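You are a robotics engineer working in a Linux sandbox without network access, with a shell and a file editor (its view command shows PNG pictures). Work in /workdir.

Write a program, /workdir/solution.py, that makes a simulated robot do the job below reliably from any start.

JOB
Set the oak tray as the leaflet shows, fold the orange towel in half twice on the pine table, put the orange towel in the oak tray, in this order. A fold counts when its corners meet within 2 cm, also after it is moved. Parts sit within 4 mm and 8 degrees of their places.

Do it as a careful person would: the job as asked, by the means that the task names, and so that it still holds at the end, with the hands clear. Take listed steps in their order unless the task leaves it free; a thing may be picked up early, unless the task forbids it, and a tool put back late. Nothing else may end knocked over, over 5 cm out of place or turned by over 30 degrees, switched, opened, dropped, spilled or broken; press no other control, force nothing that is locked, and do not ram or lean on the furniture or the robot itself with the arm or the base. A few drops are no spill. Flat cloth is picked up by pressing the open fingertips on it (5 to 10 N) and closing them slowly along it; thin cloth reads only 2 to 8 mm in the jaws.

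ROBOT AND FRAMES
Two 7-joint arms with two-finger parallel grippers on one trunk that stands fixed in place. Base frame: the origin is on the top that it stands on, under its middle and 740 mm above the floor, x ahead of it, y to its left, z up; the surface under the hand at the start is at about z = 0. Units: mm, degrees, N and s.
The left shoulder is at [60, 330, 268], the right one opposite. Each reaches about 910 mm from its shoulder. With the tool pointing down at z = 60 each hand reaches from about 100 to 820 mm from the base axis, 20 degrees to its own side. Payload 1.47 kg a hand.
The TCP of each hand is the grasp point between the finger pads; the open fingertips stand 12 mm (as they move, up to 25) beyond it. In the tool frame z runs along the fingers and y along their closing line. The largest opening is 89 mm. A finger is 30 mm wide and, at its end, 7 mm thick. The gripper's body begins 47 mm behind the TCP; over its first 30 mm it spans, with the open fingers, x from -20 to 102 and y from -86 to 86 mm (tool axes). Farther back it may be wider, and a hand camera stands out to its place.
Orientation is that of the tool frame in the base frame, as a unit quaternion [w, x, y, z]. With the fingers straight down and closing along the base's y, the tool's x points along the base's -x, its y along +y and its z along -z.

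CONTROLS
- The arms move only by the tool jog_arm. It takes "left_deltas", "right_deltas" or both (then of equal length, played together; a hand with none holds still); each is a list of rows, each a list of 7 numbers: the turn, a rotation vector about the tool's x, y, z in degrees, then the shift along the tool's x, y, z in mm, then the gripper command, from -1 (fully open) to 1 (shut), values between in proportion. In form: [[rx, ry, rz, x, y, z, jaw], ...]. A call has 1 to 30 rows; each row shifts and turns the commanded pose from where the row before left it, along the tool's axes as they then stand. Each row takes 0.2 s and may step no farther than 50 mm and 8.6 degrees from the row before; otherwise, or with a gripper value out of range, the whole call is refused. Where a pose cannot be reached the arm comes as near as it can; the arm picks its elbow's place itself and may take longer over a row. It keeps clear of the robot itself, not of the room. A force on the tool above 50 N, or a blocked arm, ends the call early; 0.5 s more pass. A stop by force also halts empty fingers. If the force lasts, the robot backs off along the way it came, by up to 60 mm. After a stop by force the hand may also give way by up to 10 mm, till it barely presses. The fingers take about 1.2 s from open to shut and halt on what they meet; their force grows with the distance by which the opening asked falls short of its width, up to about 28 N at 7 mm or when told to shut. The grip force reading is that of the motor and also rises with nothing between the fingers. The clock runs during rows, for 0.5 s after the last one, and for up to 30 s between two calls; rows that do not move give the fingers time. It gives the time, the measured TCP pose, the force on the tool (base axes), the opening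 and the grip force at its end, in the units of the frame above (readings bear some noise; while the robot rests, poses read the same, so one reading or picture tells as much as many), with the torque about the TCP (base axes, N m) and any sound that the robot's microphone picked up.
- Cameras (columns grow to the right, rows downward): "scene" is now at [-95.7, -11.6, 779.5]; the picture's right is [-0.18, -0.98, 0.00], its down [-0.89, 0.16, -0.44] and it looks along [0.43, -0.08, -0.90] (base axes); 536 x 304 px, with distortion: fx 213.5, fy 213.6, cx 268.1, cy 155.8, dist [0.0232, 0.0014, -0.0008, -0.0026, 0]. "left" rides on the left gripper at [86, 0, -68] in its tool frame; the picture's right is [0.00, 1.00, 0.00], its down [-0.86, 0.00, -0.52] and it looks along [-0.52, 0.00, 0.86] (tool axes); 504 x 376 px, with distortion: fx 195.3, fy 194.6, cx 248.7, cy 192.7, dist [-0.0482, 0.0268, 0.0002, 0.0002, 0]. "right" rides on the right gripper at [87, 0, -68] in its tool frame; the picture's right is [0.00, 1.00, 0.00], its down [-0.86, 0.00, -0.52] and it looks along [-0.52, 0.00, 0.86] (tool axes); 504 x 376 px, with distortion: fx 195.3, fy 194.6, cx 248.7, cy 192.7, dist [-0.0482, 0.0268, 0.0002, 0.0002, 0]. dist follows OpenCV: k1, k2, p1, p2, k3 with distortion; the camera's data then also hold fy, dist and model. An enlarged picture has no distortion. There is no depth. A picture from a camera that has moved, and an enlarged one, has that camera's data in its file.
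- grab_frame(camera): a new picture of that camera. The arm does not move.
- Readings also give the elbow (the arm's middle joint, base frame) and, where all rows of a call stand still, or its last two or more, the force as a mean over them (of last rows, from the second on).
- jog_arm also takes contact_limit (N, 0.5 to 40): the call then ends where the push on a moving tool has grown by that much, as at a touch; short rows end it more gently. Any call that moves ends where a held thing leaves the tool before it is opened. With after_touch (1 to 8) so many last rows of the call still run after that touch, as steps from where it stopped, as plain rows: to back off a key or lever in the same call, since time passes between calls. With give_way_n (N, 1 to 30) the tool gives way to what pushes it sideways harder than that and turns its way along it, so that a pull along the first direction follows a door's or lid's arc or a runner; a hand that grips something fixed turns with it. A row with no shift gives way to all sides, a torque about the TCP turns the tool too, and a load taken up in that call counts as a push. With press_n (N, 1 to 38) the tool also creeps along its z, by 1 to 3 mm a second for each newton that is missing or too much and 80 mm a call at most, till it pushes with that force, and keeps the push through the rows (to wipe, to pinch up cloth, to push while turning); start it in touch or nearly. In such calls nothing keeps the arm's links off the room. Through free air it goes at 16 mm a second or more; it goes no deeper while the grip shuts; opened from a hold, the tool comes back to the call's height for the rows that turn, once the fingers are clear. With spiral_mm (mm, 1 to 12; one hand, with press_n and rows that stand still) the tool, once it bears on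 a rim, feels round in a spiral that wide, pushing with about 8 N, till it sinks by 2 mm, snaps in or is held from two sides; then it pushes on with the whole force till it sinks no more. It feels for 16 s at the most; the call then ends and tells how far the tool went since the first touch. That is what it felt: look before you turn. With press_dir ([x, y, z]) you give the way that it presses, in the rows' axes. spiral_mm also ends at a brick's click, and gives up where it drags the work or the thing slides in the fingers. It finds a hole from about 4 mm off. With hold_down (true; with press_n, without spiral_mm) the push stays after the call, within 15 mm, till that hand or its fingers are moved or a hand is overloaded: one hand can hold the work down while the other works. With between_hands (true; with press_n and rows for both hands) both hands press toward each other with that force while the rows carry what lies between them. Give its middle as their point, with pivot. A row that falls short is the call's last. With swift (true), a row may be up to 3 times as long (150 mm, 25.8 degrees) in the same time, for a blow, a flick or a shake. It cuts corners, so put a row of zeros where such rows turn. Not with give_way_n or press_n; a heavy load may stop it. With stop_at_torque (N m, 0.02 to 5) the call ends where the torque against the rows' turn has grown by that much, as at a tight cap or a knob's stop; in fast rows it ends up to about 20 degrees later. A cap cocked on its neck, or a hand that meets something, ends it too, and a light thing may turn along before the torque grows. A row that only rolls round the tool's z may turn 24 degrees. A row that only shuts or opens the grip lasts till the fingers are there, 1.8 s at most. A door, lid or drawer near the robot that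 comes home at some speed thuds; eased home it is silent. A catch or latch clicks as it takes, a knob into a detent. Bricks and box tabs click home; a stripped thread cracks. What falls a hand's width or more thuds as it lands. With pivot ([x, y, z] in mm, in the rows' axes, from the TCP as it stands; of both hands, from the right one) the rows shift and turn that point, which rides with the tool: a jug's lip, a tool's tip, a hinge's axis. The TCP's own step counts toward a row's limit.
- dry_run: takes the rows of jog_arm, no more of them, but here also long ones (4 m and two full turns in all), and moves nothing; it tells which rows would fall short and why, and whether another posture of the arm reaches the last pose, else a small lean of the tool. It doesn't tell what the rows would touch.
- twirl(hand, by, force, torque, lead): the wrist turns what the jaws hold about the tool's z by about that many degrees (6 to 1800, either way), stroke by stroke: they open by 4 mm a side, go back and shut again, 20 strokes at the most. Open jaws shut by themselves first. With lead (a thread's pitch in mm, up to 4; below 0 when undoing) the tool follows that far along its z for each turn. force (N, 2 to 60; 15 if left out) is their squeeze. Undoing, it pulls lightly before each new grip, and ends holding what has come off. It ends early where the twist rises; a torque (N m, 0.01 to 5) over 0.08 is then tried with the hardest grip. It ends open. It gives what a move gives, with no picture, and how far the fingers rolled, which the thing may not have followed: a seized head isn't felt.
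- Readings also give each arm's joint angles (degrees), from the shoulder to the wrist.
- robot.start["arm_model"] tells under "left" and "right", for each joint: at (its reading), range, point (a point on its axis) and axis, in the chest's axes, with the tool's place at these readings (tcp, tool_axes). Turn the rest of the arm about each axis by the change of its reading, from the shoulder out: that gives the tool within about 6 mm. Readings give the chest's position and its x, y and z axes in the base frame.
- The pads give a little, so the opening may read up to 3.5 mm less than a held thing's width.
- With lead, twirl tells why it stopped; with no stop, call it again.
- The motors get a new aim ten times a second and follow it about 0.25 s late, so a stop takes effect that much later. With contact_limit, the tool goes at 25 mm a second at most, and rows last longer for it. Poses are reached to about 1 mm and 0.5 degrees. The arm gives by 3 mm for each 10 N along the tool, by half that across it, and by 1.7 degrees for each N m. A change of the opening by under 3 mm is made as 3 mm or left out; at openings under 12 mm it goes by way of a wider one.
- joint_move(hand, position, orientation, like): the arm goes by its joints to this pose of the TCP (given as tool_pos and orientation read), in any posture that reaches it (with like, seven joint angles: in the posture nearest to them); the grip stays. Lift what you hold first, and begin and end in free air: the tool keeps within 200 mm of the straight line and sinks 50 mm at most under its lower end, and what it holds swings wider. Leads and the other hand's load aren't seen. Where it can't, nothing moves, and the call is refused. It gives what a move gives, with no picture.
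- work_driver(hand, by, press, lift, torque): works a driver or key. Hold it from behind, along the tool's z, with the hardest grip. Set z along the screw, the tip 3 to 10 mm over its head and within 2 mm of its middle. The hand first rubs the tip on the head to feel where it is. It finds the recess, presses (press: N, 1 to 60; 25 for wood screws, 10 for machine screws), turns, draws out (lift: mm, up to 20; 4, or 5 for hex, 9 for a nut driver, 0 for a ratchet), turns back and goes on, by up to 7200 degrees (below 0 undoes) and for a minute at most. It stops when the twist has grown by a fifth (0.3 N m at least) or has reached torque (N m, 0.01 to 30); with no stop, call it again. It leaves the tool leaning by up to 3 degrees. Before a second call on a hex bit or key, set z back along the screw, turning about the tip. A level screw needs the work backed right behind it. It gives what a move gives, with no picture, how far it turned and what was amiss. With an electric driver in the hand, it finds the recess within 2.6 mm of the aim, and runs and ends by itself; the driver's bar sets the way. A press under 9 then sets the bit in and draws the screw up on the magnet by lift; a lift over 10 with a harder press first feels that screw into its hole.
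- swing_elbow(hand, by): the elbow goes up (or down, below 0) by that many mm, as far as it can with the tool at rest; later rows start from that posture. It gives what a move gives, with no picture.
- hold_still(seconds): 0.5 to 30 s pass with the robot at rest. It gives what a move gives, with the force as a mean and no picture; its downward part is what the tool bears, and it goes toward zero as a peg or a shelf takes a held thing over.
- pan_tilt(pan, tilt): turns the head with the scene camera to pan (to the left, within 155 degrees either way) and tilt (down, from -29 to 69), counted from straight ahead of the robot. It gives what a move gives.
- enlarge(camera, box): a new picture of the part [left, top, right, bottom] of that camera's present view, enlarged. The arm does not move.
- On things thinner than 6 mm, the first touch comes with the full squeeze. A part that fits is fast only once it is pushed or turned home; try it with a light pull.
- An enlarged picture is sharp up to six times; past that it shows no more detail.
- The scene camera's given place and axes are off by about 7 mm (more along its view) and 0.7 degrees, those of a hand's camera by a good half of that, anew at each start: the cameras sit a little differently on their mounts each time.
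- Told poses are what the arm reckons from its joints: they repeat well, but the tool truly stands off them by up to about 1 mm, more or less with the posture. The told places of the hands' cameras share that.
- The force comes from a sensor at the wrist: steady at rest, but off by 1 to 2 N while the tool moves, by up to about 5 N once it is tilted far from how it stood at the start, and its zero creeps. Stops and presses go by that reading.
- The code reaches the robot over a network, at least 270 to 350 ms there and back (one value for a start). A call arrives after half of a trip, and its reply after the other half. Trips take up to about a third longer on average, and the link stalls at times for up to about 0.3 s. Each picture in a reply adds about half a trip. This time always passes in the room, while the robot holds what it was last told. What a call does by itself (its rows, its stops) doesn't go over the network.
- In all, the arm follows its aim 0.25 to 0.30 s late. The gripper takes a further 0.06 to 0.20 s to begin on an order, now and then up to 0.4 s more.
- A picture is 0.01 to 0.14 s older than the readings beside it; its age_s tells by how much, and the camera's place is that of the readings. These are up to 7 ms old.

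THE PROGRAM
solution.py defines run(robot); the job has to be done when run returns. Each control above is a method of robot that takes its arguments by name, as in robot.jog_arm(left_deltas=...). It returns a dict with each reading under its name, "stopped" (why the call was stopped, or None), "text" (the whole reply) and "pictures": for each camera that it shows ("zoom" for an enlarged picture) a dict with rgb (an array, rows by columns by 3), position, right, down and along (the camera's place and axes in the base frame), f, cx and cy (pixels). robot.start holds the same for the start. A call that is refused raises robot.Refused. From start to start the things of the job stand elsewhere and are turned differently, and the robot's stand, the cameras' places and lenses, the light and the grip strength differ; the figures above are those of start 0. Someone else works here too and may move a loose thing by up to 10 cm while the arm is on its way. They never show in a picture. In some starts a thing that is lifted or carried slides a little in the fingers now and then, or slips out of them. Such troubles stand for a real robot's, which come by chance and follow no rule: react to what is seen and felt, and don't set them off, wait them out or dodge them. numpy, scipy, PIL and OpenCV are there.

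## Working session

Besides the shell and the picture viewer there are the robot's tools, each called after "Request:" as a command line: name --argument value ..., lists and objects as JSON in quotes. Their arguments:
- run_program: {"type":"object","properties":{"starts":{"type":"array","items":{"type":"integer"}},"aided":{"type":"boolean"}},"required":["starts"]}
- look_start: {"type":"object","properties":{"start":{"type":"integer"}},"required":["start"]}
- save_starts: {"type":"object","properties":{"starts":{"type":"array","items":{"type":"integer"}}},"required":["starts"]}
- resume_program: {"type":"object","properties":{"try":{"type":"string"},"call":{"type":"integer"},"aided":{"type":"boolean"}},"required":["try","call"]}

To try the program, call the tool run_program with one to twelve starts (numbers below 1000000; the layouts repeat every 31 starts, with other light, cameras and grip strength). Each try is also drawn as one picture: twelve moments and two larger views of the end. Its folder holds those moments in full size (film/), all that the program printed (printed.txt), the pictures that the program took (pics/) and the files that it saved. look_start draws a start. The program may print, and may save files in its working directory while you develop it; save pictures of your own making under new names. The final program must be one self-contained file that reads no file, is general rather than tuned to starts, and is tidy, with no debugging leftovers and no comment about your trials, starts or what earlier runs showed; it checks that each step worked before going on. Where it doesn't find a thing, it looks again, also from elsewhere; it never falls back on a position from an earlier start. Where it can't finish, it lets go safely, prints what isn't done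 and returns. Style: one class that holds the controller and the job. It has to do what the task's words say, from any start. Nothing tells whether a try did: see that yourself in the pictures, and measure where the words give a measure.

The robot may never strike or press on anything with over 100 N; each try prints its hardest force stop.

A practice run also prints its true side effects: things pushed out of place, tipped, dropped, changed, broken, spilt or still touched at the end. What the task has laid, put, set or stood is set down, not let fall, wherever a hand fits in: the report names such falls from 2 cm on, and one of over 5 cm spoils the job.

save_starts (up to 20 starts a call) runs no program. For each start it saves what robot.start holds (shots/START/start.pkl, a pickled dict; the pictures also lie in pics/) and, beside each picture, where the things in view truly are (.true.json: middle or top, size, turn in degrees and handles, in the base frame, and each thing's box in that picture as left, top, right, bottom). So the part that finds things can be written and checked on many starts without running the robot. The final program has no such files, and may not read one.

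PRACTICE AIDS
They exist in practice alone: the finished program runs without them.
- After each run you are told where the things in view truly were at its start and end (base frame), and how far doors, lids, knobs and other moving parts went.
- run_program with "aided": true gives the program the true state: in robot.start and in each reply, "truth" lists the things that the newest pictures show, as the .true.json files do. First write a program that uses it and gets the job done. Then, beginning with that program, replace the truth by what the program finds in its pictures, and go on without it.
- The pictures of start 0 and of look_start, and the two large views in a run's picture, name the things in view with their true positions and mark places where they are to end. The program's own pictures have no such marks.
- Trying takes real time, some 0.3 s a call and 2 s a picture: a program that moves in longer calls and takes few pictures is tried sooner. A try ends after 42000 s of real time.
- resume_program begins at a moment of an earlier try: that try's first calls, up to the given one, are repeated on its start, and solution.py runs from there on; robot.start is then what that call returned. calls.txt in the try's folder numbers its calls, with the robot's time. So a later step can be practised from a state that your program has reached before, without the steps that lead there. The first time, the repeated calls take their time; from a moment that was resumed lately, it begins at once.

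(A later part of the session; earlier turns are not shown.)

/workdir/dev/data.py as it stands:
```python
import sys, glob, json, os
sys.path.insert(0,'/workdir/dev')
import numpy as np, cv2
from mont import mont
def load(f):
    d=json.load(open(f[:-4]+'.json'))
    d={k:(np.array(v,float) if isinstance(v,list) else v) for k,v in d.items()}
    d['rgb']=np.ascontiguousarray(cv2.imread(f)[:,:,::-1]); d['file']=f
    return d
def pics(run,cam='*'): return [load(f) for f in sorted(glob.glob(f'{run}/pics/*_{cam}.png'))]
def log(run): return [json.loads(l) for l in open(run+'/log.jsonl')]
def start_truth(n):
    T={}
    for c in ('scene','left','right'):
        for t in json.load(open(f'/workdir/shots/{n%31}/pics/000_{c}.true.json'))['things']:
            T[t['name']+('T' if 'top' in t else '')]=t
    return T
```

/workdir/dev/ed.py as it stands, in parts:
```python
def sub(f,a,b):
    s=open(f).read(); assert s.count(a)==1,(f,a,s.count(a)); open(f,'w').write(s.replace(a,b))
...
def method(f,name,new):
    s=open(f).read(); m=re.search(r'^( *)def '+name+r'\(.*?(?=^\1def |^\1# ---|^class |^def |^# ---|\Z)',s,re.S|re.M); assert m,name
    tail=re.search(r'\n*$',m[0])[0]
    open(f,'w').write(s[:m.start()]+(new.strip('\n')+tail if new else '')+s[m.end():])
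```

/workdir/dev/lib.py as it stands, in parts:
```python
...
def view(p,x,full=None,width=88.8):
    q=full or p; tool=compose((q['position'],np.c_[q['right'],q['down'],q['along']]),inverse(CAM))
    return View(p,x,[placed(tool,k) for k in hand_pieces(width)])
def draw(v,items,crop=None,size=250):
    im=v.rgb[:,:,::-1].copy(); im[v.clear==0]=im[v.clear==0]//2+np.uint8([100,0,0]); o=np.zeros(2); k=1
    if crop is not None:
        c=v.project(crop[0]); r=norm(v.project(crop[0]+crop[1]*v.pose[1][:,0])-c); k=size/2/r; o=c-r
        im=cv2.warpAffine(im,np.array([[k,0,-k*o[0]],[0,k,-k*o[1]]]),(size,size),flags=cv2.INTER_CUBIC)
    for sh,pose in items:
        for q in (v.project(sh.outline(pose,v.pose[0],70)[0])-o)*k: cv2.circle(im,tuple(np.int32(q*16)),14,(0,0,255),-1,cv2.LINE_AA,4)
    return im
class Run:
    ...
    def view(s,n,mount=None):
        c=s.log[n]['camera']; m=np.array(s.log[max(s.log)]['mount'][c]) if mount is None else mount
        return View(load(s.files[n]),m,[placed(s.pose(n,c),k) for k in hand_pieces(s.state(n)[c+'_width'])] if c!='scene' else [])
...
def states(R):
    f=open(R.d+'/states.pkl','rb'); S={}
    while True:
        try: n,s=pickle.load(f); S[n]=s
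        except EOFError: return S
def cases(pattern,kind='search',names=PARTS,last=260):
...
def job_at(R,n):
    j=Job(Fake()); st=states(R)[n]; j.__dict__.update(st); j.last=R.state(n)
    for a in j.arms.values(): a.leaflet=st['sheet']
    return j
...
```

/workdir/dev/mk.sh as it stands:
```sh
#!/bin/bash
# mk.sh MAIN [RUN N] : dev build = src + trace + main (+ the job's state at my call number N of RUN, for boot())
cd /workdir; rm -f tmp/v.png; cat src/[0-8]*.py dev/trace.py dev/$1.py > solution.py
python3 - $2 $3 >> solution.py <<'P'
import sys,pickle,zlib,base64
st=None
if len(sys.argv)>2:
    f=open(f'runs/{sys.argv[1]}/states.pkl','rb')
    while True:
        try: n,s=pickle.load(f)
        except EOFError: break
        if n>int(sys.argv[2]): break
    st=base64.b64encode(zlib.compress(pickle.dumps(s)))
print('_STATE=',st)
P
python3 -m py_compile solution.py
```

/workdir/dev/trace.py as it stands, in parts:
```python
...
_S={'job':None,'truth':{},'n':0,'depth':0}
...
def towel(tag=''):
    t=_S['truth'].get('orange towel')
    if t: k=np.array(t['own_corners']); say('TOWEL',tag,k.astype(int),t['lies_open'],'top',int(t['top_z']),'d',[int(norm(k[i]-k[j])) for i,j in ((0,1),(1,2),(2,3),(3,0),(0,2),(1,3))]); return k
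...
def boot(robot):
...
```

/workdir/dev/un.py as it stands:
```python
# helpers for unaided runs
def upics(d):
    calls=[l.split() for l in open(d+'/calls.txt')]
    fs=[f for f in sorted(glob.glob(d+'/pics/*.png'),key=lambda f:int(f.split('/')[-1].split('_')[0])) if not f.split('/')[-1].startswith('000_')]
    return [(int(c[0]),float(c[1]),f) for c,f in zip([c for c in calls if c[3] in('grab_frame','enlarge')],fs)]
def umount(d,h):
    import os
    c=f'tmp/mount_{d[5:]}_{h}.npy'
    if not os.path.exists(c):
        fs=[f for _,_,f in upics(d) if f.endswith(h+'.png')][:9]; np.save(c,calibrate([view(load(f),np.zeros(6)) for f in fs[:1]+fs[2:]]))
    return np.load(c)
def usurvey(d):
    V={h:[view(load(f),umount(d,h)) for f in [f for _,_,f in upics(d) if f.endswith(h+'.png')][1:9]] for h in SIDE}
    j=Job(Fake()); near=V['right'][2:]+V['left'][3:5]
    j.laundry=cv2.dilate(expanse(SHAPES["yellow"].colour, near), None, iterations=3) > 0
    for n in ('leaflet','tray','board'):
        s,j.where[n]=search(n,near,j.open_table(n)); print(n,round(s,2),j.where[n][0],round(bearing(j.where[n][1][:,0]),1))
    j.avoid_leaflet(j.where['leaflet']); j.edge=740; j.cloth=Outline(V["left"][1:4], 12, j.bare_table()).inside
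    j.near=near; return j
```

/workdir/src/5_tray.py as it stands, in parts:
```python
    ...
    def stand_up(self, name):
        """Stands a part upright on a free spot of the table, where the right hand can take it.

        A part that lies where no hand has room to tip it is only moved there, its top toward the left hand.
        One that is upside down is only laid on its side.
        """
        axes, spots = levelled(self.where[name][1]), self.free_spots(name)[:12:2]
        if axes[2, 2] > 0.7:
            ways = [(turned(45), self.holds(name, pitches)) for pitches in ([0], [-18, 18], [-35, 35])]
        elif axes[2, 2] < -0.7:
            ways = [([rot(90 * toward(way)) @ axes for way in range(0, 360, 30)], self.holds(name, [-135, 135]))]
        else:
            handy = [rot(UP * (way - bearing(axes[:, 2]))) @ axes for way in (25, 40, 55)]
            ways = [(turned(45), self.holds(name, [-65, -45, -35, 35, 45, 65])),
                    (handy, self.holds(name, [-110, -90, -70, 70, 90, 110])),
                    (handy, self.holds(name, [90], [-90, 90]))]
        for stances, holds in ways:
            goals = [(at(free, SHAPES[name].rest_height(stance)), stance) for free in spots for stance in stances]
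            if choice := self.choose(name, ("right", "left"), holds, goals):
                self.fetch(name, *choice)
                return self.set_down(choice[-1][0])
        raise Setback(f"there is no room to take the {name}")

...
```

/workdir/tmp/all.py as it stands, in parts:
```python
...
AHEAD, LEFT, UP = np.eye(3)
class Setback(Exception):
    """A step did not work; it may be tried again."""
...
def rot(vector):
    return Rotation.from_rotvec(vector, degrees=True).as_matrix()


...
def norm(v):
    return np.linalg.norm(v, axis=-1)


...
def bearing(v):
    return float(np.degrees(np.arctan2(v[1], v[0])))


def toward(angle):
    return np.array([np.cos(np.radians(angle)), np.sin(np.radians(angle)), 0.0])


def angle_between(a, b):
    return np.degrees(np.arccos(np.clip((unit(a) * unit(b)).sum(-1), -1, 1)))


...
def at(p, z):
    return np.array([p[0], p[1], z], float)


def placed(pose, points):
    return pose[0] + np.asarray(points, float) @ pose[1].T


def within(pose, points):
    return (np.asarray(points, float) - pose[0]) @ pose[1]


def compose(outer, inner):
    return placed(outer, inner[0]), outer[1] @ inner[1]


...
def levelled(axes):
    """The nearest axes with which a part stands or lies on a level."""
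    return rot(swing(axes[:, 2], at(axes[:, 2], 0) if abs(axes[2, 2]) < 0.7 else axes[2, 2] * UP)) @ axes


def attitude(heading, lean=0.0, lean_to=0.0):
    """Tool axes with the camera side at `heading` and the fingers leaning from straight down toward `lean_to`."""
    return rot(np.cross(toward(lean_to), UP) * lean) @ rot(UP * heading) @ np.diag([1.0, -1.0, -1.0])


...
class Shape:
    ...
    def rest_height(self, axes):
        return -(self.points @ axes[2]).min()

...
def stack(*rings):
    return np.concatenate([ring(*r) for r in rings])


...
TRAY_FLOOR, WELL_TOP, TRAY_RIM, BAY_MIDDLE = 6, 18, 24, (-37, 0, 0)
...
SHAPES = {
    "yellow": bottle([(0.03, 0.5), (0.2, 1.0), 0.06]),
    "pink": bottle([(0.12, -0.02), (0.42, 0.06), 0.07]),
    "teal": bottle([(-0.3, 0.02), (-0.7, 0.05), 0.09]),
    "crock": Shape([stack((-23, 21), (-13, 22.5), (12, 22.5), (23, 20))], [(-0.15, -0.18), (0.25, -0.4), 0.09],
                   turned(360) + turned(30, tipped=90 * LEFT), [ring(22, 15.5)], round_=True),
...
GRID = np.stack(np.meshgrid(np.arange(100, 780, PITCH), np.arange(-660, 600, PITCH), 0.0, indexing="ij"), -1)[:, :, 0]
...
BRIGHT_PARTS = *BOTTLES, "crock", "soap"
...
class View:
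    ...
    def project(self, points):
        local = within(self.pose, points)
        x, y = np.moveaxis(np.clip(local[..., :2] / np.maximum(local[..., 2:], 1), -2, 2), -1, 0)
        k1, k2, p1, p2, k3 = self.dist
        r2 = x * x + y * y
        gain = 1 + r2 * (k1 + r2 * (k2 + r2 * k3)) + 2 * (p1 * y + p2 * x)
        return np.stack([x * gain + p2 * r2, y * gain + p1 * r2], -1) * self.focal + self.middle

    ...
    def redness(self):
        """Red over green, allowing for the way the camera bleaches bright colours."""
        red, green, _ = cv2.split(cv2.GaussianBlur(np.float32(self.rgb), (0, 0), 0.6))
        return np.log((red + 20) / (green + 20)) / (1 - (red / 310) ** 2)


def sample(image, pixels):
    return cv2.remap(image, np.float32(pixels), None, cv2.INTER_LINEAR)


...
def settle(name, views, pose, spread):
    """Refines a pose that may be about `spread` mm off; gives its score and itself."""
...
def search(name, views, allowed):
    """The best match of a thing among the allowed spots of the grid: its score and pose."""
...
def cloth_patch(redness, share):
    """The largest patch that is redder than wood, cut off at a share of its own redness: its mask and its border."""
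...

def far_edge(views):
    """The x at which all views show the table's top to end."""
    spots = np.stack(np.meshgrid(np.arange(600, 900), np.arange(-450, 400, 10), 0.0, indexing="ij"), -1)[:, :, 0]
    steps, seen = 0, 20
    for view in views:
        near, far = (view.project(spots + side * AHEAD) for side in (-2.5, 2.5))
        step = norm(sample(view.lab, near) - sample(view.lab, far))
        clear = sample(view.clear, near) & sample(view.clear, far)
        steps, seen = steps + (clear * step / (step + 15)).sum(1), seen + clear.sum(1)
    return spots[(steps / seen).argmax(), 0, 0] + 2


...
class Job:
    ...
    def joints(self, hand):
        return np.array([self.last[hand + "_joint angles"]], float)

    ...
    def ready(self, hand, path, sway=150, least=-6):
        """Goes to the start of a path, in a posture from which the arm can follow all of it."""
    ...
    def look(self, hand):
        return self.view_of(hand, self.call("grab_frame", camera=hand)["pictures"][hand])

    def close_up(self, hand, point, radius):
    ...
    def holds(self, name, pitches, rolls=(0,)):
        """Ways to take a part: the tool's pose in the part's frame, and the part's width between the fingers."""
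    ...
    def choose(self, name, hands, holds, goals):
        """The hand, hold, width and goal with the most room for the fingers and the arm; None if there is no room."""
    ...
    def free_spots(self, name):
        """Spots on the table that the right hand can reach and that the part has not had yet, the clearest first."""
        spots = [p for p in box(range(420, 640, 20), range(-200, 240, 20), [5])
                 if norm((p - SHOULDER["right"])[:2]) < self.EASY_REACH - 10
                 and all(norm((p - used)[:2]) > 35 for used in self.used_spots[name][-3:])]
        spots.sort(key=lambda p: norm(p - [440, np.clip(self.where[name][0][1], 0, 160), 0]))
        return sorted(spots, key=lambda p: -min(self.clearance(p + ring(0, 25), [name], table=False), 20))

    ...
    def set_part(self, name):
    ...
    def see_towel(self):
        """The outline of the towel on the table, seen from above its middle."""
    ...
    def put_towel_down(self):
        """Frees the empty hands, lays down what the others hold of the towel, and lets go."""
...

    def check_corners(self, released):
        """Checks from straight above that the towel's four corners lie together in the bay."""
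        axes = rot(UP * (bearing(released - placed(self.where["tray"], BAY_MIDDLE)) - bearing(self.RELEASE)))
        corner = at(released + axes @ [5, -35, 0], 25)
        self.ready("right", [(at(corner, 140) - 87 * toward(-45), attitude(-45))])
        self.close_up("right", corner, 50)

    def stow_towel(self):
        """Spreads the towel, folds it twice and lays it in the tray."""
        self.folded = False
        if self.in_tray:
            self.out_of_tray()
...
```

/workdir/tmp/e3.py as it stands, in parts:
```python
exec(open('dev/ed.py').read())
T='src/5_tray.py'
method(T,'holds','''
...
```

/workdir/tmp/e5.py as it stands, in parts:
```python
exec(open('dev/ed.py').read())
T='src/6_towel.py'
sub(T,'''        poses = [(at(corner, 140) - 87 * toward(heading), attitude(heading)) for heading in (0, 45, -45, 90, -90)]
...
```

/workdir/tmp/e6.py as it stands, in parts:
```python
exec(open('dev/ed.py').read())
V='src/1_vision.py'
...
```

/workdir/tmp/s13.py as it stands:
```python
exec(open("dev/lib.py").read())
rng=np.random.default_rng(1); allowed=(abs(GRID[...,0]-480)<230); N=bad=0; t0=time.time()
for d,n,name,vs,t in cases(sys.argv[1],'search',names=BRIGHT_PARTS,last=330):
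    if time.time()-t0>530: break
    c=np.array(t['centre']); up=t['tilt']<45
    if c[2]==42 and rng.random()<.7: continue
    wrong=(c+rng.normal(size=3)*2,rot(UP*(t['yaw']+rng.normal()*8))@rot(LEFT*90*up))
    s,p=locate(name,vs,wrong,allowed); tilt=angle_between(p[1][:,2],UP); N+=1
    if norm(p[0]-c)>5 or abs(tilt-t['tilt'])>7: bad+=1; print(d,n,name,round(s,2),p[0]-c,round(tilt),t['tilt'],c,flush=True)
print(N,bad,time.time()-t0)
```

View /workdir/tmp/v.png

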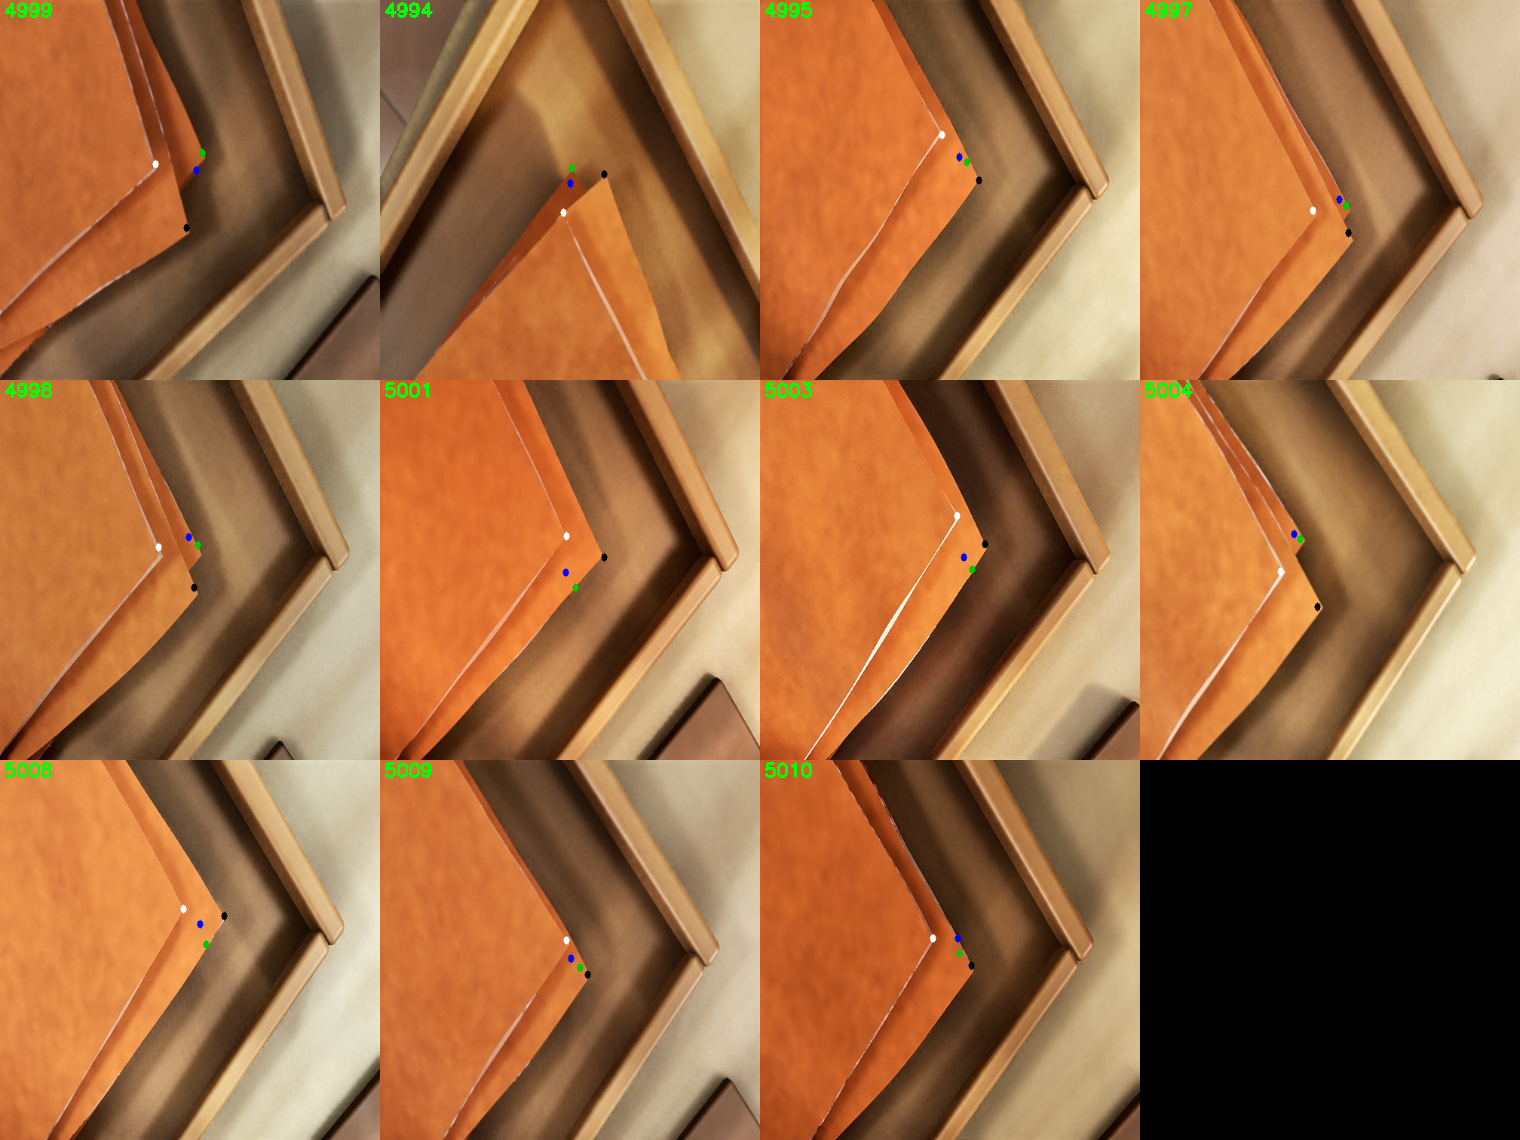

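```bash
cd /workdir && grep -h "oak tray middle" /dev/null; cat > tmp/s20.py <<'E'
exec(open("dev/lib.py").read()); exec(open("dev/un.py").read())
import os
K,V=pickle.load(open('tmp/cc.pkl','rb'))
if not os.path.exists('tmp/cc_tray.pkl'):
    pickle.dump({s:usurvey(f'runs/105_start{s}').where['tray'] for s in K},open('tmp/cc_tray.pkl','wb'))
T=pickle.load(open('tmp/cc_tray.pkl','rb'))
def stacked_corners(view, pose):
    spots = np.stack(np.meshgrid(np.arange(-45, 25, 0.5), np.arange(45, -25, -0.5), 0, indexing="ij"), -1)[:, :, 0]
    pixels = view.project(placed(pose, spots))
    mask = cloth_patch(sample(view.redness(), pixels), SH)[0]
    light, score = sample(view.lab, pixels)[..., 0], 1
    cells, reach = np.argwhere(mask), np.arange(-8, 28)
    dbg=[]
    for axis in (0, 1):
        drop = (light - np.roll(light, -3, axis) - 0.7).clip(0, 3) * (np.roll(mask, -7, 0) | axis)
        rays = reach[:, None] * np.array([toward(angle + 90 * axis)[:2] for angle in range(160, 201, 4)])[:, None]
        along = np.array([sample(np.float32(drop), cells[:, None, ::-1] + ray) for ray in rays])
        score = score * (along @ (np.sign(reach) * np.exp(-abs(reach) / 16))).max(0).clip(0)/38; dbg.append(drop)
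    cloth = spots[mask]
    return [cloth[(cloth @ toward(angle)).argmax()] for angle in (-22, -68)] + [cloth[score.argmax()]], score.max(), sample(view.rgb,pixels), mask, dbg
SH=float(sys.argv[1]); ims=[]
for s,k in K.items():
    v=V[s]; c=at(v.pose[0],23); tr=T[s]
    al=max(bearing(tr[1][:,0])+np.array([0,180]),key=lambda a:toward(a)@(c-placed(tr,BAY_MIDDLE)))
    pose=(c,rot(UP*al)); P,sc,im,mask,dbg=stacked_corners(v,pose); kk=within(pose,[at(p,23) for p in k])
    print(s,'true %.1f'%max(norm(a-b) for a in kk for b in kk),'seen %.1f'%max(norm(a-b) for a in P for b in P),'score %.2f'%sc,'top err',(P[2]-kk[3])[:2],'third',(P[0]-kk[2])[:2],'second',(P[1]-kk[1])[:2],'bottom-second',(kk[0]-kk[1])[:2])
    im=im[:,:,::-1].copy(); im[~mask]//=2; im=cv2.resize(im,None,fx=2,fy=2)
    for p in P: cv2.circle(im,(int((45-p[1])*4),int((p[0]+45)*4)),3,(255,255,255),-1)
    ims.append(im)
ims.append(ims[0]*0)
cv2.imwrite('tmp/v.png',np.vstack([np.hstack(ims[i:i+4]) for i in (0,4,8)]))
E
timeout 570 python3 tmp/s20.py 0.72 | grep -v "^leaf\|^tray\|^board"
```

```text
4999 true 17.9 seen 17.5 score 0.92 top err [-0.7 -0.5] third [13.8  9.8] second [-14.1 -11.3] bottom-second [-3.8 -1.7]
4994 true 16.5 seen 16.6 score 0.58 top err [0.6 0.1] third [8.6 7.8] second [-9.2 -7. ] bottom-second [-2.1  2.9]
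4995 true 16.1 seen 16.1 score 0.95 top err [0.3 0.9] third [-0.2  0.8] second [-0.  -5.2] bottom-second [-1.1  3. ]
4997 true 13.9 seen 14.9 score 0.98 top err [-0.3 -1.1] third [4.1 3.9] second [-4.4 -7.2] bottom-second [-1.  3.]
4998 true 15.1 seen 14.9 score 0.89 top err [-1.1 -1.5] third [6.9 4.4] second [-7.9 -7.4] bottom-second [-1.1  4. ]
5001 true 13.9 seen 13.6 score 0.84 top err [-0.8  1.3] third [-0.6  1.1] second [11.4 -0.6] bottom-second [-0.1  5. ]
5003 true 12.6 seen 11.1 score 0.37 top err [ 0.9 -0.3] third [-0.8 -0.4] second [6.2 0.7] bottom-second [-0.1  4. ]
5004 true 19.9 seen 17.2 score 0.96 top err [ 0.9 -0.5] third [ 9.  14.7] second [ -7.6 -15.8] bottom-second [-0.8  3.1]
5008 true 14.2 seen 14.3 score 0.99 top err [-0.4  0.7] third [-0.6  0.4] second [8.4 0.2] bottom-second [2.1 4.9]
5009 true 11.0 seen 32.5 score 0.15 top err [-30.8   1.4] third [ 0.  -0.2] second [ 0.8 -3.2] bottom-second [-0.7  4.1]
5010 true 14.9 seen 15.9 score 0.99 top err [0.4 0.6] third [-0.4 -0.3] second [ 0.  -5.8] bottom-second [2. 3.]
```

View /workdir/tmp/v.png

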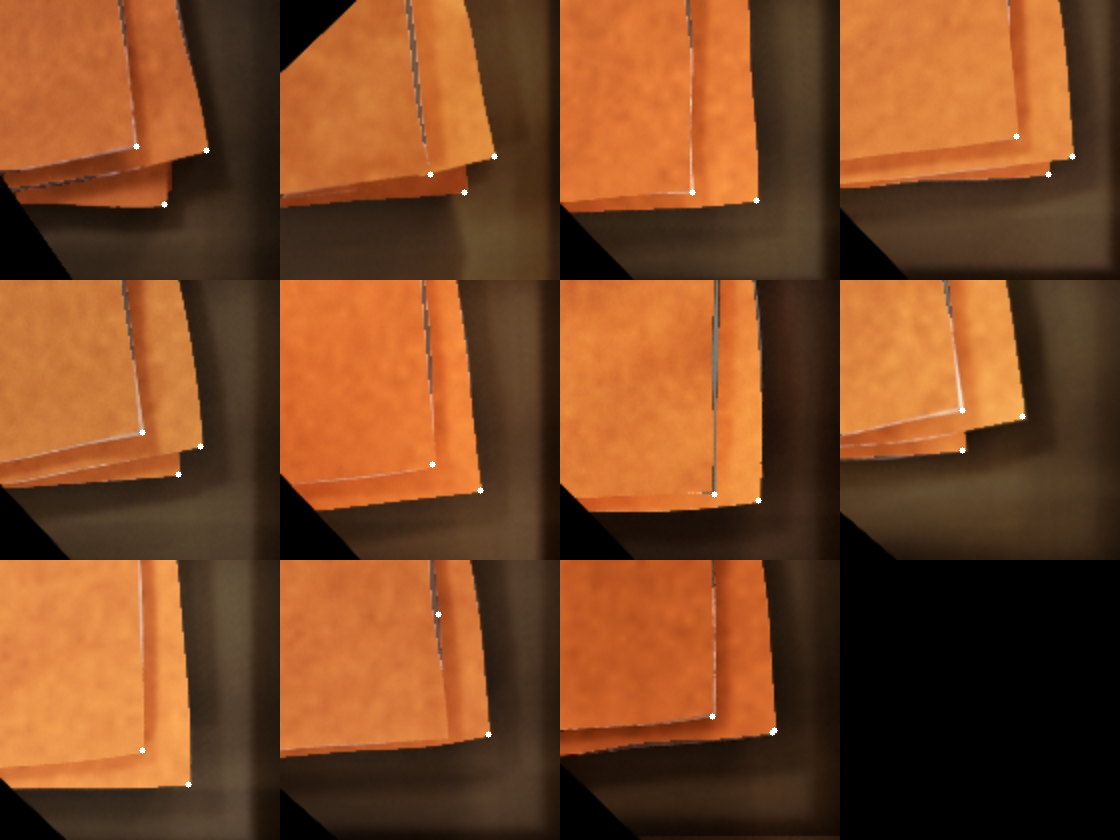

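```bash
cd /workdir && cat > tmp/e1.py <<'E'
exec(open('dev/ed.py').read())
sub('src/2_cloth.py','''def far_edge(views):''','''def stacked_corners(view, pose):
    """The corners of the folded towel, which lies toward -x and +y of the pose, in a view from straight above them.

    The middle layers make the tips of the outline, the bottom one ends just inside its neighbour, and the top one
    is where the shadows of two edges meet and end.
    """
    spots = np.stack(np.meshgrid(np.arange(-45, 25, 0.5), np.arange(45, -25, -0.5), 0, indexing="ij"), -1)[:, :, 0]
    pixels = view.project(placed(pose, spots))
    mask = cloth_patch(cv2.morphologyEx(sample(view.redness(), pixels), cv2.MORPH_CLOSE, np.ones((7, 7))), 0.72)[0]
    cloth, cells, light = spots[mask], np.argwhere(mask)[:, None, ::-1], sample(view.lab, pixels)[..., 0]
    reach, score = np.arange(-8, 28), 0
    for axis, inner in enumerate((mask, np.roll(mask, -7, 1))):
        shadow = (light - np.roll(light, -3, axis) - 0.7).clip(0, 3) * inner
        rays = [np.outer(reach, toward(angle + 90 * axis)[:2]) for angle in range(160, 201, 4)]
        score += np.max([sample(shadow, cells + ray) @ (np.sign(reach) * np.exp(-abs(reach) / 16)) for ray in rays], 0)
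    tips = [cloth[(cloth @ toward(angle)).argmax()] for angle in (-22, -68)]
    return np.array(tips + [tips[0] + [-1, 3.5, 0]] + [cloth[score.argmax()]] * int(score.max() > 44))


def far_edge(views):''')
method('src/6_towel.py','check_corners','''
    def check_corners(self, released):
        """Checks from straight above that the towel's four corners lie together in the bay."""
        axes = rot(UP * (bearing(released - placed(self.where["tray"], BAY_MIDDLE)) - bearing(self.RELEASE)))
        middle = at(released + axes @ [5, -35, 0], 23)
        self.ready("right", [(at(middle, 140) - 87 * toward(-45), attitude(-45))])
        corners = stacked_corners(self.close_up("right", middle, 50), (middle, axes))
        if norm(corners[:, None] - corners).max() > 19 + self.refolds / 3:
            self.folded, self.refolds = False, self.refolds + 1
            raise Setback("the towel's corners have drifted apart")
''')
E
python3 tmp/e1.py
python3 - <<'E'
import re
s=open('tmp/s20.py').read()
s=re.sub(r'def stacked_corners.*?(?=SH=)','''import inspect
src=open('tmp/all.py').read(); src=src[src.index('def stacked_corners'):src.index('def far_edge')].rstrip()
exec(src+', score.max(), sample(view.rgb,pixels), mask, 0')
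''',s,flags=re.S).replace('P[2]-kk[3]','P[-1]-kk[3]').replace('P[0]-kk[2]','P[1]-kk[2]').replace('P[1]-kk[1]','P[0]-kk[1]')
open('tmp/s20.py','w').write(s)
E
timeout 570 python3 tmp/s20.py 0.72
```

```text
4999 true 17.9 seen 18.8 score 73.08 top err [-0.7 -0.5] third [ 0.3 -0.7] second [-0.6 -0.8] bottom-second [-3.8 -1.7]
4994 true 16.5 seen 17.1 score 59.79 top err [0.6 0.6] third [-0.4  0.3] second [-0.2  0.5] bottom-second [-2.1  2.9]
4995 true 16.1 seen 16.1 score 75.56 top err [0.3 0.9] third [-0.2  0.8] second [-0.  -5.2] bottom-second [-1.1  3. ]
4997 true 13.9 seen 14.9 score 75.32 top err [-0.3 -1.1] third [-0.4 -2.1] second [ 0.1 -1.2] bottom-second [-1.  3.]
4998 true 15.1 seen 14.9 score 71.87 top err [-1.1 -1.5] third [-0.1 -1.1] second [-0.9 -1.9] bottom-second [-1.1  4. ]
5001 true 13.9 seen 13.6 score 69.79 top err [-0.8  1.3] third [-0.6  1.1] second [11.4 -0.6] bottom-second [-0.1  5. ]
5003 true 12.6 seen 11.2 score 63.41 top err [ 0.4 -0.3] third [-0.8 -0.4] second [6.2 0.7] bottom-second [-0.1  4. ]
5004 true 19.9 seen 20.0 score 74.38 top err [ 0.9 -0.5] third [ 0.5 -0.3] second [ 0.9 -0.8] bottom-second [-0.8  3.1]
5008 true 14.2 seen 14.3 score 75.57 top err [-0.4  0.7] third [-0.6  0.4] second [8.4 0.2] bottom-second [2.1 4.9]
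5009 true 11.0 seen 10.5 score 71.40 top err [-0.8 -0.6] third [ 0.  -0.2] second [ 0.8 -3.2] bottom-second [-0.7  4.1]
5010 true 14.9 seen 15.9 score 75.52 top err [0.4 0.6] third [-0.9 -0.8] second [ 0.5 -5.3] bottom-second [2. 3.]
```

```bash
cd /workdir && sed -i 's/score.max() > 44/score.max() > 50/' src/2_cloth.py && cat > dev/m_p.py <<'E'
_S['max']=8
@guarded
def run(robot):
    j=boot(robot); towel('start'); j.put_towel_down(); j.look('scene'); j.see_towel()
E
dev/mk.sh m_p u_105_start5008 0; grep -n "pink" runs/095_start623/say.txt | sed -n 1,14p | cut -c1-150; sed -n 86,101p runs/095_start623/calls.txt | tr '\n' ';'
```

```text
8:#28 search pink .40 ([356,105,13.6] y-80 t90) err [-1.7,-.30,-.40]  90
39:#76 search pink .51 ([358,104,16.3] y-80 t90) err [.00,-1.1,2.3]  90
40:#76 seated pink False ([164,-413,-25.7] y102 t90)
41:#76 choose pink left ([360,87,29.6] y95 t135) 28.9 ([531,10.6,53] y-135 t135)
42:#80 refine pink .53 [-.09,.43,.00] .40 err [-.10,-.70,2.3]  90
43:#82 refine pink .52 [-.56,-.02,.00] .30 err [-.50,-1.1,2.3]  90
47:#100 search pink .50 ([542,21.0,43] y45 t0) err [.60,.00,7.1]  180
48:#100 seated pink False ([-22.5,-337,1.1] y-133 t0)
51:#106 seated pink False ([-22.4,-337,1.1] y-133 t0)
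52:#106 choose pink right ([542,21.0,66] y66 t180) 28.9 ([507,-315,65] y79 t180)
53:#108 refine pink .54 [.02,-.65,.00] .00 err [.60,-.60,7.1]  180
54:#110 refine pink .53 [.25,.05,.00] .00 err [.80,.10,7.1]  180
59:#125 search pink .41 ([508,-316,48] y58 t0) err [.90,.10,6.5]  180
60:#125 refine pink .41 [.48,-1.3,6.5] .00 err [.90,.10,6.5]  180
86 199.1 s jog_arm;87 200.6 s jog_arm;88 203.6 s jog_arm;89 205.2 s jog_arm;90 207.1 s jog_arm;91 209.0 s jog_arm;92 212.8 s jog_arm;93 215.3 s joint_move;94 217.7 s joint_move;95 218.8 s jog_arm;96 219.2 s enlarge;97 219.7 s grab_frame;98 224.8 s jog_arm;99 225.1 s enlarge;100 225.8 s grab_frame;101 230.4 s jog_arm;
```

Request:
resume_program --try "105_start5008" --call 415 --aided true

```text
start 5008: the program ran to its end; ended at 856 s after 15 calls; force stops 0; side effects: none; picture: runs/108_start5008/film.png
truly, at the start (base frame, mm): oak tray middle [571.0, -120.0, 12.0], turned 91.0 degrees; teal miniature middle [373.0, -89.0, 44.0], turned 93.0 degrees; pink miniature middle [332.0, 136.0, 44.0], turned -81.0 degrees; yellow miniature middle [345.0, 35.0, 44.0], turned 90.0 degrees; stoneware crock middle [423.0, 75.0, 23.0], turned 108.0 degrees; wide cork middle [376.0, -28.0, 19.0], turned 44.0 degrees; china dish middle [325.0, -254.0, 20.0], turned 151.0 degrees; olive soap tablet middle [306.0, -113.0, 19.0], turned 155.0 degrees; orange towel middle [521.0, 260.0, 22.0], its own corners [[507.0, 331.0, 3.0], [417.0, 223.0, 15.0], [610.0, 212.0, 3.0], [504.0, 330.0, 74.0]], 30% lying open; pine table top [340.0, -10.0, 0.0], turned -90.0 degrees; oak tray top [571.0, -158.0, 6.0], turned 91.0 degrees; yellow t-shirt middle [606.0, -441.0, 31.0], its own corners (two of the hem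, then the upper outer ends) [[574.0, -453.0, 9.0], [600.0, -460.0, 1.0], [664.0, -528.0, 1.0], [579.0, -342.0, 2.0]], the middle of its top edge [650.0, -425.0, 2.0], 22% lying open
truly, at the end (base frame, mm): oak tray middle [571.0, -120.0, 12.0], turned 91.0 degrees; teal miniature middle [540.0, -32.0, 42.0], turned 96.0 degrees; pink miniature middle [502.0, -32.0, 42.0], turned -80.0 degrees; yellow miniature middle [462.0, -33.0, 42.0], turned 91.0 degrees; stoneware crock middle [589.0, -29.0, 29.0], turned 110.0 degrees; wide cork middle [590.0, -28.0, 55.0], turned 45.0 degrees; china dish middle [661.0, -28.0, 18.0], turned -89.0 degrees; olive soap tablet middle [661.0, -29.0, 31.0], turned -89.0 degrees; orange towel middle [483.0, 237.0, 17.0], its own corners [[501.0, 469.0, 3.0], [541.0, 98.0, 3.0], [525.0, 59.0, 3.0], [481.0, 335.0, 3.0]], 31% lying open; pine table top [340.0, -10.0, 0.0], turned -90.0 degrees; oak tray top [572.0, -158.0, 6.0], turned 91.0 degrees; yellow t-shirt middle [606.0, -441.0, 31.0], its own corners (two of the hem, then the upper outer ends) [[574.0, -453.0, 9.0], [600.0, -460.0, 1.0], [664.0, -528.0, 1.0], [579.0, -342.0, 2.0]], the middle of its top edge [650.0, -425.0, 2.0], 22% lying open
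```

```bash
cd /workdir && cat > dev/m_p.py <<'E'
_S['max']=8
@guarded
def run(robot):
    j=boot(robot); j.set_part('pink'); j.look('scene')
E
dev/mk.sh m_p 095_start623 100; python3 - <<'E'
exec(open("dev/lib.py").read())
print(states(Run('095_start623'))[100].keys())
E
```

```text
dict_keys(['opening', 'mount', 'where', 'match', 'set', 'held', 'cloth', 'edge', 'missed', 'lifts_left', 'in_tray', 'folded', 'stowed', 'sheet'])
```

```bash
cd /workdir && sed -i "s/j=boot(robot);/j=boot(robot); j.laundry=GRID[...,1]<-420;/" dev/m_p.py && dev/mk.sh m_p 095_start623 100
```

```text
(no output)
```

Request:
resume_program --try "095_start623" --call 100 --aided true

```text
start 623: the program ran to its end; ended at 457 s after 113 calls; force stops 0; side effects: none; picture: runs/109_start623/film.png
truly, at the start (base frame, mm): oak tray middle [600.0, -250.0, 12.0], turned 178.0 degrees; teal miniature middle [421.0, -13.0, 14.0], turned 93.0 degrees; pink miniature middle [358.0, 105.0, 14.0], turned 180.0 degrees; yellow miniature middle [406.0, -213.0, 36.0], turned -175.0 degrees; stoneware crock middle [409.0, -133.0, 23.0], turned -157.0 degrees; wide cork middle [332.0, -201.0, 19.0], turned 90.0 degrees; china dish middle [297.0, -367.0, 20.0], turned 155.0 degrees; olive soap tablet middle [314.0, -276.0, 19.0], turned 174.0 degrees; orange towel middle [543.0, 156.0, 21.0], its own corners [[518.0, 218.0, 3.0], [449.0, 92.0, 15.0], [634.0, 127.0, 3.0], [510.0, 214.0, 58.0]], 30% lying open; pine table top [340.0, -110.0, 0.0], turned -90.0 degrees; oak tray top [638.0, -251.0, 6.0], turned 178.0 degrees; oak tray leaflet middle [172.0, -55.0, 133.0], turned 90.0 degrees; toiletries board middle [332.0, -151.0, 4.0], turned 90.0 degrees
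truly, at the end (base frame, mm): oak tray middle [600.0, -250.0, 12.0], turned 178.0 degrees; teal miniature middle [421.0, -13.0, 14.0], turned 93.0 degrees; pink miniature middle [508.0, -315.0, 42.0], turned -154.0 degrees; yellow miniature middle [506.0, -353.0, 42.0], turned -177.0 degrees; stoneware crock middle [409.0, -133.0, 23.0], turned -157.0 degrees; wide cork middle [332.0, -201.0, 19.0], turned 90.0 degrees; china dish middle [297.0, -367.0, 20.0], turned 155.0 degrees; olive soap tablet middle [314.0, -276.0, 19.0], turned 174.0 degrees; orange towel middle [543.0, 156.0, 21.0], its own corners [[518.0, 218.0, 3.0], [449.0, 92.0, 15.0], [634.0, 127.0, 3.0], [510.0, 214.0, 58.0]], 30% lying open; pine table top [340.0, -110.0, 0.0], turned -90.0 degrees; oak tray top [638.0, -251.0, 6.0], turned 178.0 degrees; yellow t-shirt middle [606.0, -542.0, 31.0], its own corners (two of the hem, then the upper outer ends) [[574.0, -553.0, 9.0], [600.0, -560.0, 1.0], [664.0, -628.0, 1.0], [579.0, -442.0, 2.0]], the middle of its top edge [649.0, -525.0, 2.0], 22% lying open; toiletries board middle [332.0, -151.0, 4.0], turned 90.0 degrees; oak tray leaflet middle [172.0, -55.0, 133.0], turned 90.0 degrees
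Setback: there is no room to take the pink
Setback: there is no room to take the pink
```

```bash
cd /workdir; cut -c1-170 runs/109_start623/say.txt | head -50
```

```text
#9 search tray .46 ([602,-250,1.1] y178 t0) err [1.5,.00] .00 0
#9 tray ([602,-250,.00] y178 t0) err [1.8,.30] .01 0
#15 search pink .59 ([541,20.9,38] y180 t180) err [.40,-.10,1.9]  180
#15 seated pink False ([-22.3,-336,-4.1] y2 t180)
#15 SETBACK there is no room to take the pink
#21 search pink .60 ([541,20.9,38] y-180 t180) err [.30,-.10,2.0]  180
#21 seated pink False ([-22.2,-336,-4.0] y2 t180)
#27 search tray .47 ([602,-250,1.1] y178 t0) err [1.5,-.10] .02 0
#27 tray ([602,-250,-.00] y178 t0) err [1.8,.20] .02 0
#27 seated pink False ([-22.1,-336,-4.0] y2 t180)
#27 SETBACK there is no room to take the pink
#35 search teal .65 ([421,-12.9,16.2] y-0 t90) err [-.30,.10,2.2]  90
#41 search pink .61 ([541,21.0,38] y-180 t180) err [.30,-.00,1.7]  180
#41 seated pink False ([-22.1,-337,-4.3] y2 t180)
#47 search tray .46 ([601,-250,1.2] y178 t0) err [1.5,-.10] .03 0
#47 tray ([602,-250,-.00] y178 t0) err [1.7,.30] .03 0
#47 seated pink False ([-22.3,-336,-4.3] y2 t180)
#47 choose pink right ([550,10.9,47] y-49 t135) 28.9 ([490,-39,27.0] y-48 t132)
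#50 refine pink .63 [1.3,-1.8,.00] .00 err [1.6,-1.8,1.7]  180
#52 refine pink .56 [1.9,-2.6,.00] .00 err [2.1,-2.6,1.7]  180
#54 grip [r,28.9,27.7]
#57 touch r [490.6, -39.0, 33.3] [.30,-.70,1.0]
#65 search pink .67 ([500,-37,15.9] y-40 t90) err [.10,-.00,.90]  90
#65 seated pink False ([16.9,-277,-26.1] y142 t90)
#71 search tray .46 ([602,-250,1.1] y178 t0) err [1.6,-.10] .00 0
#71 tray ([602,-250,.00] y178 t0) err [1.9,.20] .01 0
#71 seated pink False ([17.1,-277,-26.1] y142 t90)
#71 choose pink right ([510,-43,33] y-31 t155) 28.9 ([523,.00,48] y0 t115)
#73 refine pink .63 [.30,-.88,.00] .28 err [.40,-.90,.90]  90
#75 refine pink .58 [-.63,-.15,.00] .52 err [-.60,-.20,.90]  90
#77 grip [r,28.9,27.8]
#80 touch r [522.3, 0.8, 47.3] [.50,-.60,1.2]
#88 vote .19 [408,-133,20.5]
#88 search pink .56 ([541,-.01,38] y0 t0) err [.40,-.00,1.9]  0
#88 seated pink False ([-22.9,-316,-4.1] y-178 t0)
#94 search tray .46 ([602,-250,1.5] y178 t0) err [1.7,.10] .01 0
#94 tray ([602,-249,.00] y178 t0) err [2.0,.60] .06 0
#94 seated pink False ([-23.0,-315,-4.1] y-178 t0)
#94 choose pink right ([541,-.01,61] y17 t180) 29.0 ([508,-314,65] y75 t180)
#96 refine pink .54 [-.08,-.05,.00] .00 err [.30,-.10,1.9]  0
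#98 refine pink .54 [.09,-.25,.00] .00 err [.50,-.30,1.9]  0
#100 grip [r,28.9,28.0]
#102 refine tray .55 ([602,-250,.71] y178 t0) err [1.7,-.40] -.12 0
#104 touch r [508.3, -314.1, 66.6] [.00,-.20,.60]
#112 search pink .51 ([508,-315,44] y58 t0) err [-.20,-.40,2.3]  0
#112 seated pink True ([-.08,1.1,2.3] y-120 t0)
#112 seated pink True ([-.08,1.1,2.3] y-120 t0)
```

```bash
cd /workdir && cat > tmp/s21.py <<'E'
exec(open("dev/lib.py").read())
R=Run('109_start623')
for n in (15,27,47):
  j=job_at(R,n); name='pink'
  axes, spots = levelled(j.where[name][1]), j.free_spots(name)[:12:2]
  print(n,round(bearing(j.where[name][1][2])),j.joints('right'))
  for step,pit in ((30,[-135,135]),(30,[135]),(30,[-135]),(15,[-135,135]),(30,[-120,120])):
    t=time.time(); st=[rot(90 * toward(way)) @ axes for way in range(0, 360, step)]
    goals = [(at(free, SHAPES[name].rest_height(s)), s) for free in spots for s in st]
    c=j.choose(name,("right","left"),j.holds(name,pit),goals)
    print('  ',step,pit,c and (c[0],compose(j.where[name],c[1])[1][:,2]*10,compose(c[3],c[1])[1][:,2]*10),round(time.time()-t))
E
timeout 570 python3 tmp/s21.py
```

```text
15 -69 [[ 164.9  -56.5 -104.4   88.2  -55.4   79.3  121.9]]
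   30 [-135, 135] None 2
   30 [135] None 2
   30 [-135] None 1
   15 [-135, 135] None 2
   30 [-120, 120] None 1
27 -179 [[103.8 -50.3 -87.4 121.4 -54.5  72.4 113.6]]
   30 [-135, 135] None 3
   30 [135] ('left', array([ 3.7,  6. , -7.1]), array([-3.4, -6.2, -7.1])) 9
   30 [-135] None 1
   15 [-135, 135] None 4
   30 [-120, 120] ('left', array([ 8.7, -0.2, -5. ]), array([-5. , -0.2, -8.7])) 2
47 -176 [[103.8 -41.5 -91.3 121.8 -46.5  66.1 108.7]]
   30 [-135, 135] None 3
   30 [135] ('left', array([ 4. ,  5.8, -7.1]), array([-3.1, -6.4, -7.1])) 3
   30 [-135] None 1
   15 [-135, 135] None 4
   30 [-120, 120] ('left', array([ 7.8,  3.8, -5. ]), array([-4. , -3. , -8.6])) 3
```

```bash
cd /workdir && sed -i 's/for step,pit in .*/for step,pit in ((30,[-115,115]),(30,[115]),(30,[-115]),(15,[115,135])):/' tmp/s21.py && timeout 570 python3 tmp/s21.py
```

```text
15 -69 [[ 164.9  -56.5 -104.4   88.2  -55.4   79.3  121.9]]
   30 [-115, 115] None 2
   30 [115] None 2
   30 [-115] None 2
   15 [115, 135] None 2
27 -179 [[103.8 -50.3 -87.4 121.4 -54.5  72.4 113.6]]
   30 [-115, 115] ('right', array([ 8.8,  2.2, -4.2]), array([-4.2,  2.2, -8.8])) 19
   30 [115] None 1
   30 [-115] ('right', array([ 8.8,  2.2, -4.2]), array([-4.2,  2.2, -8.8])) 18
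   15 [115, 135] ('left', array([ 5.1,  4.9, -7.1]), array([-4.9, -5.1, -7.1])) 3
47 -176 [[103.8 -41.5 -91.3 121.8 -46.5  66.1 108.7]]
   30 [-115, 115] ('left', array([ 6.9,  5.9, -4.2]), array([-4.5, -0.6, -8.9])) 18
   30 [115] None 3
   30 [-115] ('left', array([ 6.9,  5.9, -4.2]), array([-4.5, -0.6, -8.9])) 17
   15 [115, 135] ('left', array([ 4. ,  5.8, -7.1]), array([-3.1, -6.4, -7.1])) 4
```

```bash
cd /workdir && cat > tmp/e1.py <<'E'
exec(open('dev/ed.py').read())
sub('src/5_tray.py','''            ways = [([rot(90 * toward(way)) @ axes for way in range(0, 360, 30)], self.holds(name, [-135, 135]))]
''','''            lying = [axes @ rot(90 * hold[1][:, 1]) for hold, _ in self.holds(name, [0])]
            ways = [(lying, self.holds(name, [pitch])) for pitch in (-115, -135, 135)]
''')
E
python3 tmp/e1.py; cat > tmp/s21.py <<'E'
exec(open("dev/lib.py").read())
R=Run('109_start623')
for n in (15,27,47):
  j=job_at(R,n); name='pink'; t=time.time()
  j.fetch=lambda name,*c:print(c[0],compose(j.where[name],c[1])[1][:,2]*10,compose(c[3],c[1])[1][:,2]*10,round(time.time()-t)); j.set_down=print
  try: j.stand_up(name)
  except Setback as e: print(e)
E
timeout 570 python3 tmp/s21.py
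```

```text
right [  0.  -0. -10.] [  0.   0. -10.] 1
[420.  60.  36.]
left [ 7.9  4.4 -4.2] [-3.7 -2.  -9.1] 18
[520.  -20.   14.5]
left [ 6.9  5.9 -4.2] [-3.2 -2.8 -9.1] 19
[520.  -40.   14.5]
```

```bash
cd /workdir && (timeout 570 python3 tmp/s13.py '095_start6[34][0-4]' & timeout 570 python3 tmp/s13.py '102*'; wait)
```

```text
095_start640 290 soap 0.67 [0.5 0.3 4.5] 116 0 [437.  47.  11.]
102_start637 208 soap 0.19 [-17.9 -75.1   6.9] 0 0 [ 306. -113.   19.]
54 1 67.65012049674988
102_start640 90 pink 0.45 [-4.9  5.4 -8.3] 32 90 [350. 212.  15.]
82 2 100.97836780548096
```

```bash
cd /workdir && cat > tmp/s22.py <<'E'
exec(open("dev/lib.py").read())
ims=[]; allowed=(abs(GRID[...,0]-480)<230)
for pat,N in (('095_start640',290),('102_start637',208),('102_start640',90)):
  for d,n,name,vs,t in cases(pat,'search',names=BRIGHT_PARTS,last=330):
    if n!=N: continue
    c=np.array(t['centre']); a=settle(name,vs,(c,rot(UP*(t['yaw']+90*(name=='pink')))@rot(LEFT*t['tilt'])),4); b=search(name,vs,allowed&(norm(GRID-at(c,0))<110))
    print(d,[(round(s,2),p[0]-c,round(angle_between(p[1][:,2],UP))) for s,p in (a,b)],t)
    ims.append(np.hstack([draw(v,[(SHAPES[name],r[1])],(c,60),260) for r in (a,b) for v in vs]))
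cv2.imwrite('tmp/v.png',np.vstack(ims))
E
python3 tmp/s22.py; grep -h "^#90 \|^#9[0-9] " runs/102_start640/say.txt | cut -c1-150 | head -5; grep -h "soap" runs/095_start640/say.txt | cut -c1-150 | head -20
```

```text
095_start640 [(np.float64(0.63), array([ 0.5, -0.7,  0.5]), 0), (np.float64(0.67), array([0.5, 0.4, 4.1]), 65)] {'name': 'olive soap tablet', 'centre': [437.0, 47.0, 11.0], 'size': [34.0, 56.0, 22.0], 'yaw': -51.0, 'tilt': 0, 'foot_top_z': [0.0, 22.0]}
102_start637 [(np.float64(0.04), array([-4. , -2.8, -7.9]), 0), (np.float64(0.19), array([-17.9, -75.1,   6.9]), 0)] {'name': 'olive soap tablet', 'centre': [306.0, -113.0, 19.0], 'size': [34.0, 56.0, 22.0], 'yaw': 155.0, 'tilt': 0, 'foot_top_z': [8.0, 30.0]}
102_start640 [(np.float64(0.52), array([ 0.2,  1.3, -0.5]), 90), (np.float64(0.52), array([1. , 0. , 1.1]), 90)] {'name': 'pink miniature', 'centre': [350.0, 212.0, 15.0], 'size': [29.0, 29.0, 72.0], 'yaw': 1.0, 'tilt': 90, 'foot_top_z': [-5.0, 34.0]}
#90 search pink .47 ([357,184,28.7] y-81 t59) err [7.4,-27.8,13.7]  90
#90 TIGHT right 5.2 ([348,196,150] y130 t180)
#96 search pink .77 ([351,212,15.7] y100 t90) err [.90,.00,.70]  90
#28 search soap .63 ([362,-168,18.7] y168 t0) err [-.10,.10,-.30] .36 0
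#233 search soap .77 ([362,-168,19.8] y168 t0) err [.20,-.30,.80] .50 0
#233 seated soap False ([-88,300,-11.8] y83 t0)
#233 choose soap right ([362,-168,45] y78 t180) 34 ([668,-102,57] y-4 t180)
#235 refine soap .86 [.31,-.30,.00] .00 err [.50,-.60,.80] .03 0
#237 refine soap .83 [.24,.34,.00] .00 err [.40,.00,.80] -.00 0
#248 search soap .62 ([371,-147,25.4] y130 t90) err [-.00,-1.3,.40] 44 90
#254 search soap .64 ([371,-147,24.8] y129 t90) err [.20,-.70,-.20] 43 90
#254 seated soap False ([-66,293,-6.8] y43 t90)
#254 choose soap right ([360,-133,36] y129 t135) 56 ([448,32,28.9] y135 t135)
#257 refine soap .80 [1.4,-.70,.00] .28 err [1.6,-1.4,-.20] 44 90
#259 refine soap .71 [3.7,-5.3,.00] 1.4 err [3.8,-6.0,-.20] 45 90
#273 search soap .66 ([440,40,12.4] y135 t0) err [.70,-.90,1.4] -.12 0
#273 seated soap False ([125,238,-19.2] y49 t0)
#273 choose soap right ([440,40,38] y45 t180) 34 ([668,-102,57] y-4 t180)
#275 refine soap .76 [.10,-.28,.00] .00 err [.80,-1.2,1.4] .03 0
#277 refine soap .74 [.28,.27,.00] .00 err [1.0,-.60,1.4] .39 0
#290 search soap .64 ([438,46,11.6] y129 t0) err [.70,-.60,.60] -.14 0
#296 search soap .67 ([438,47,12.1] y129 t0) err [.90,-.50,1.1] -.44 0
#296 seated soap False ([131,241,-19.5] y43 t0)
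```

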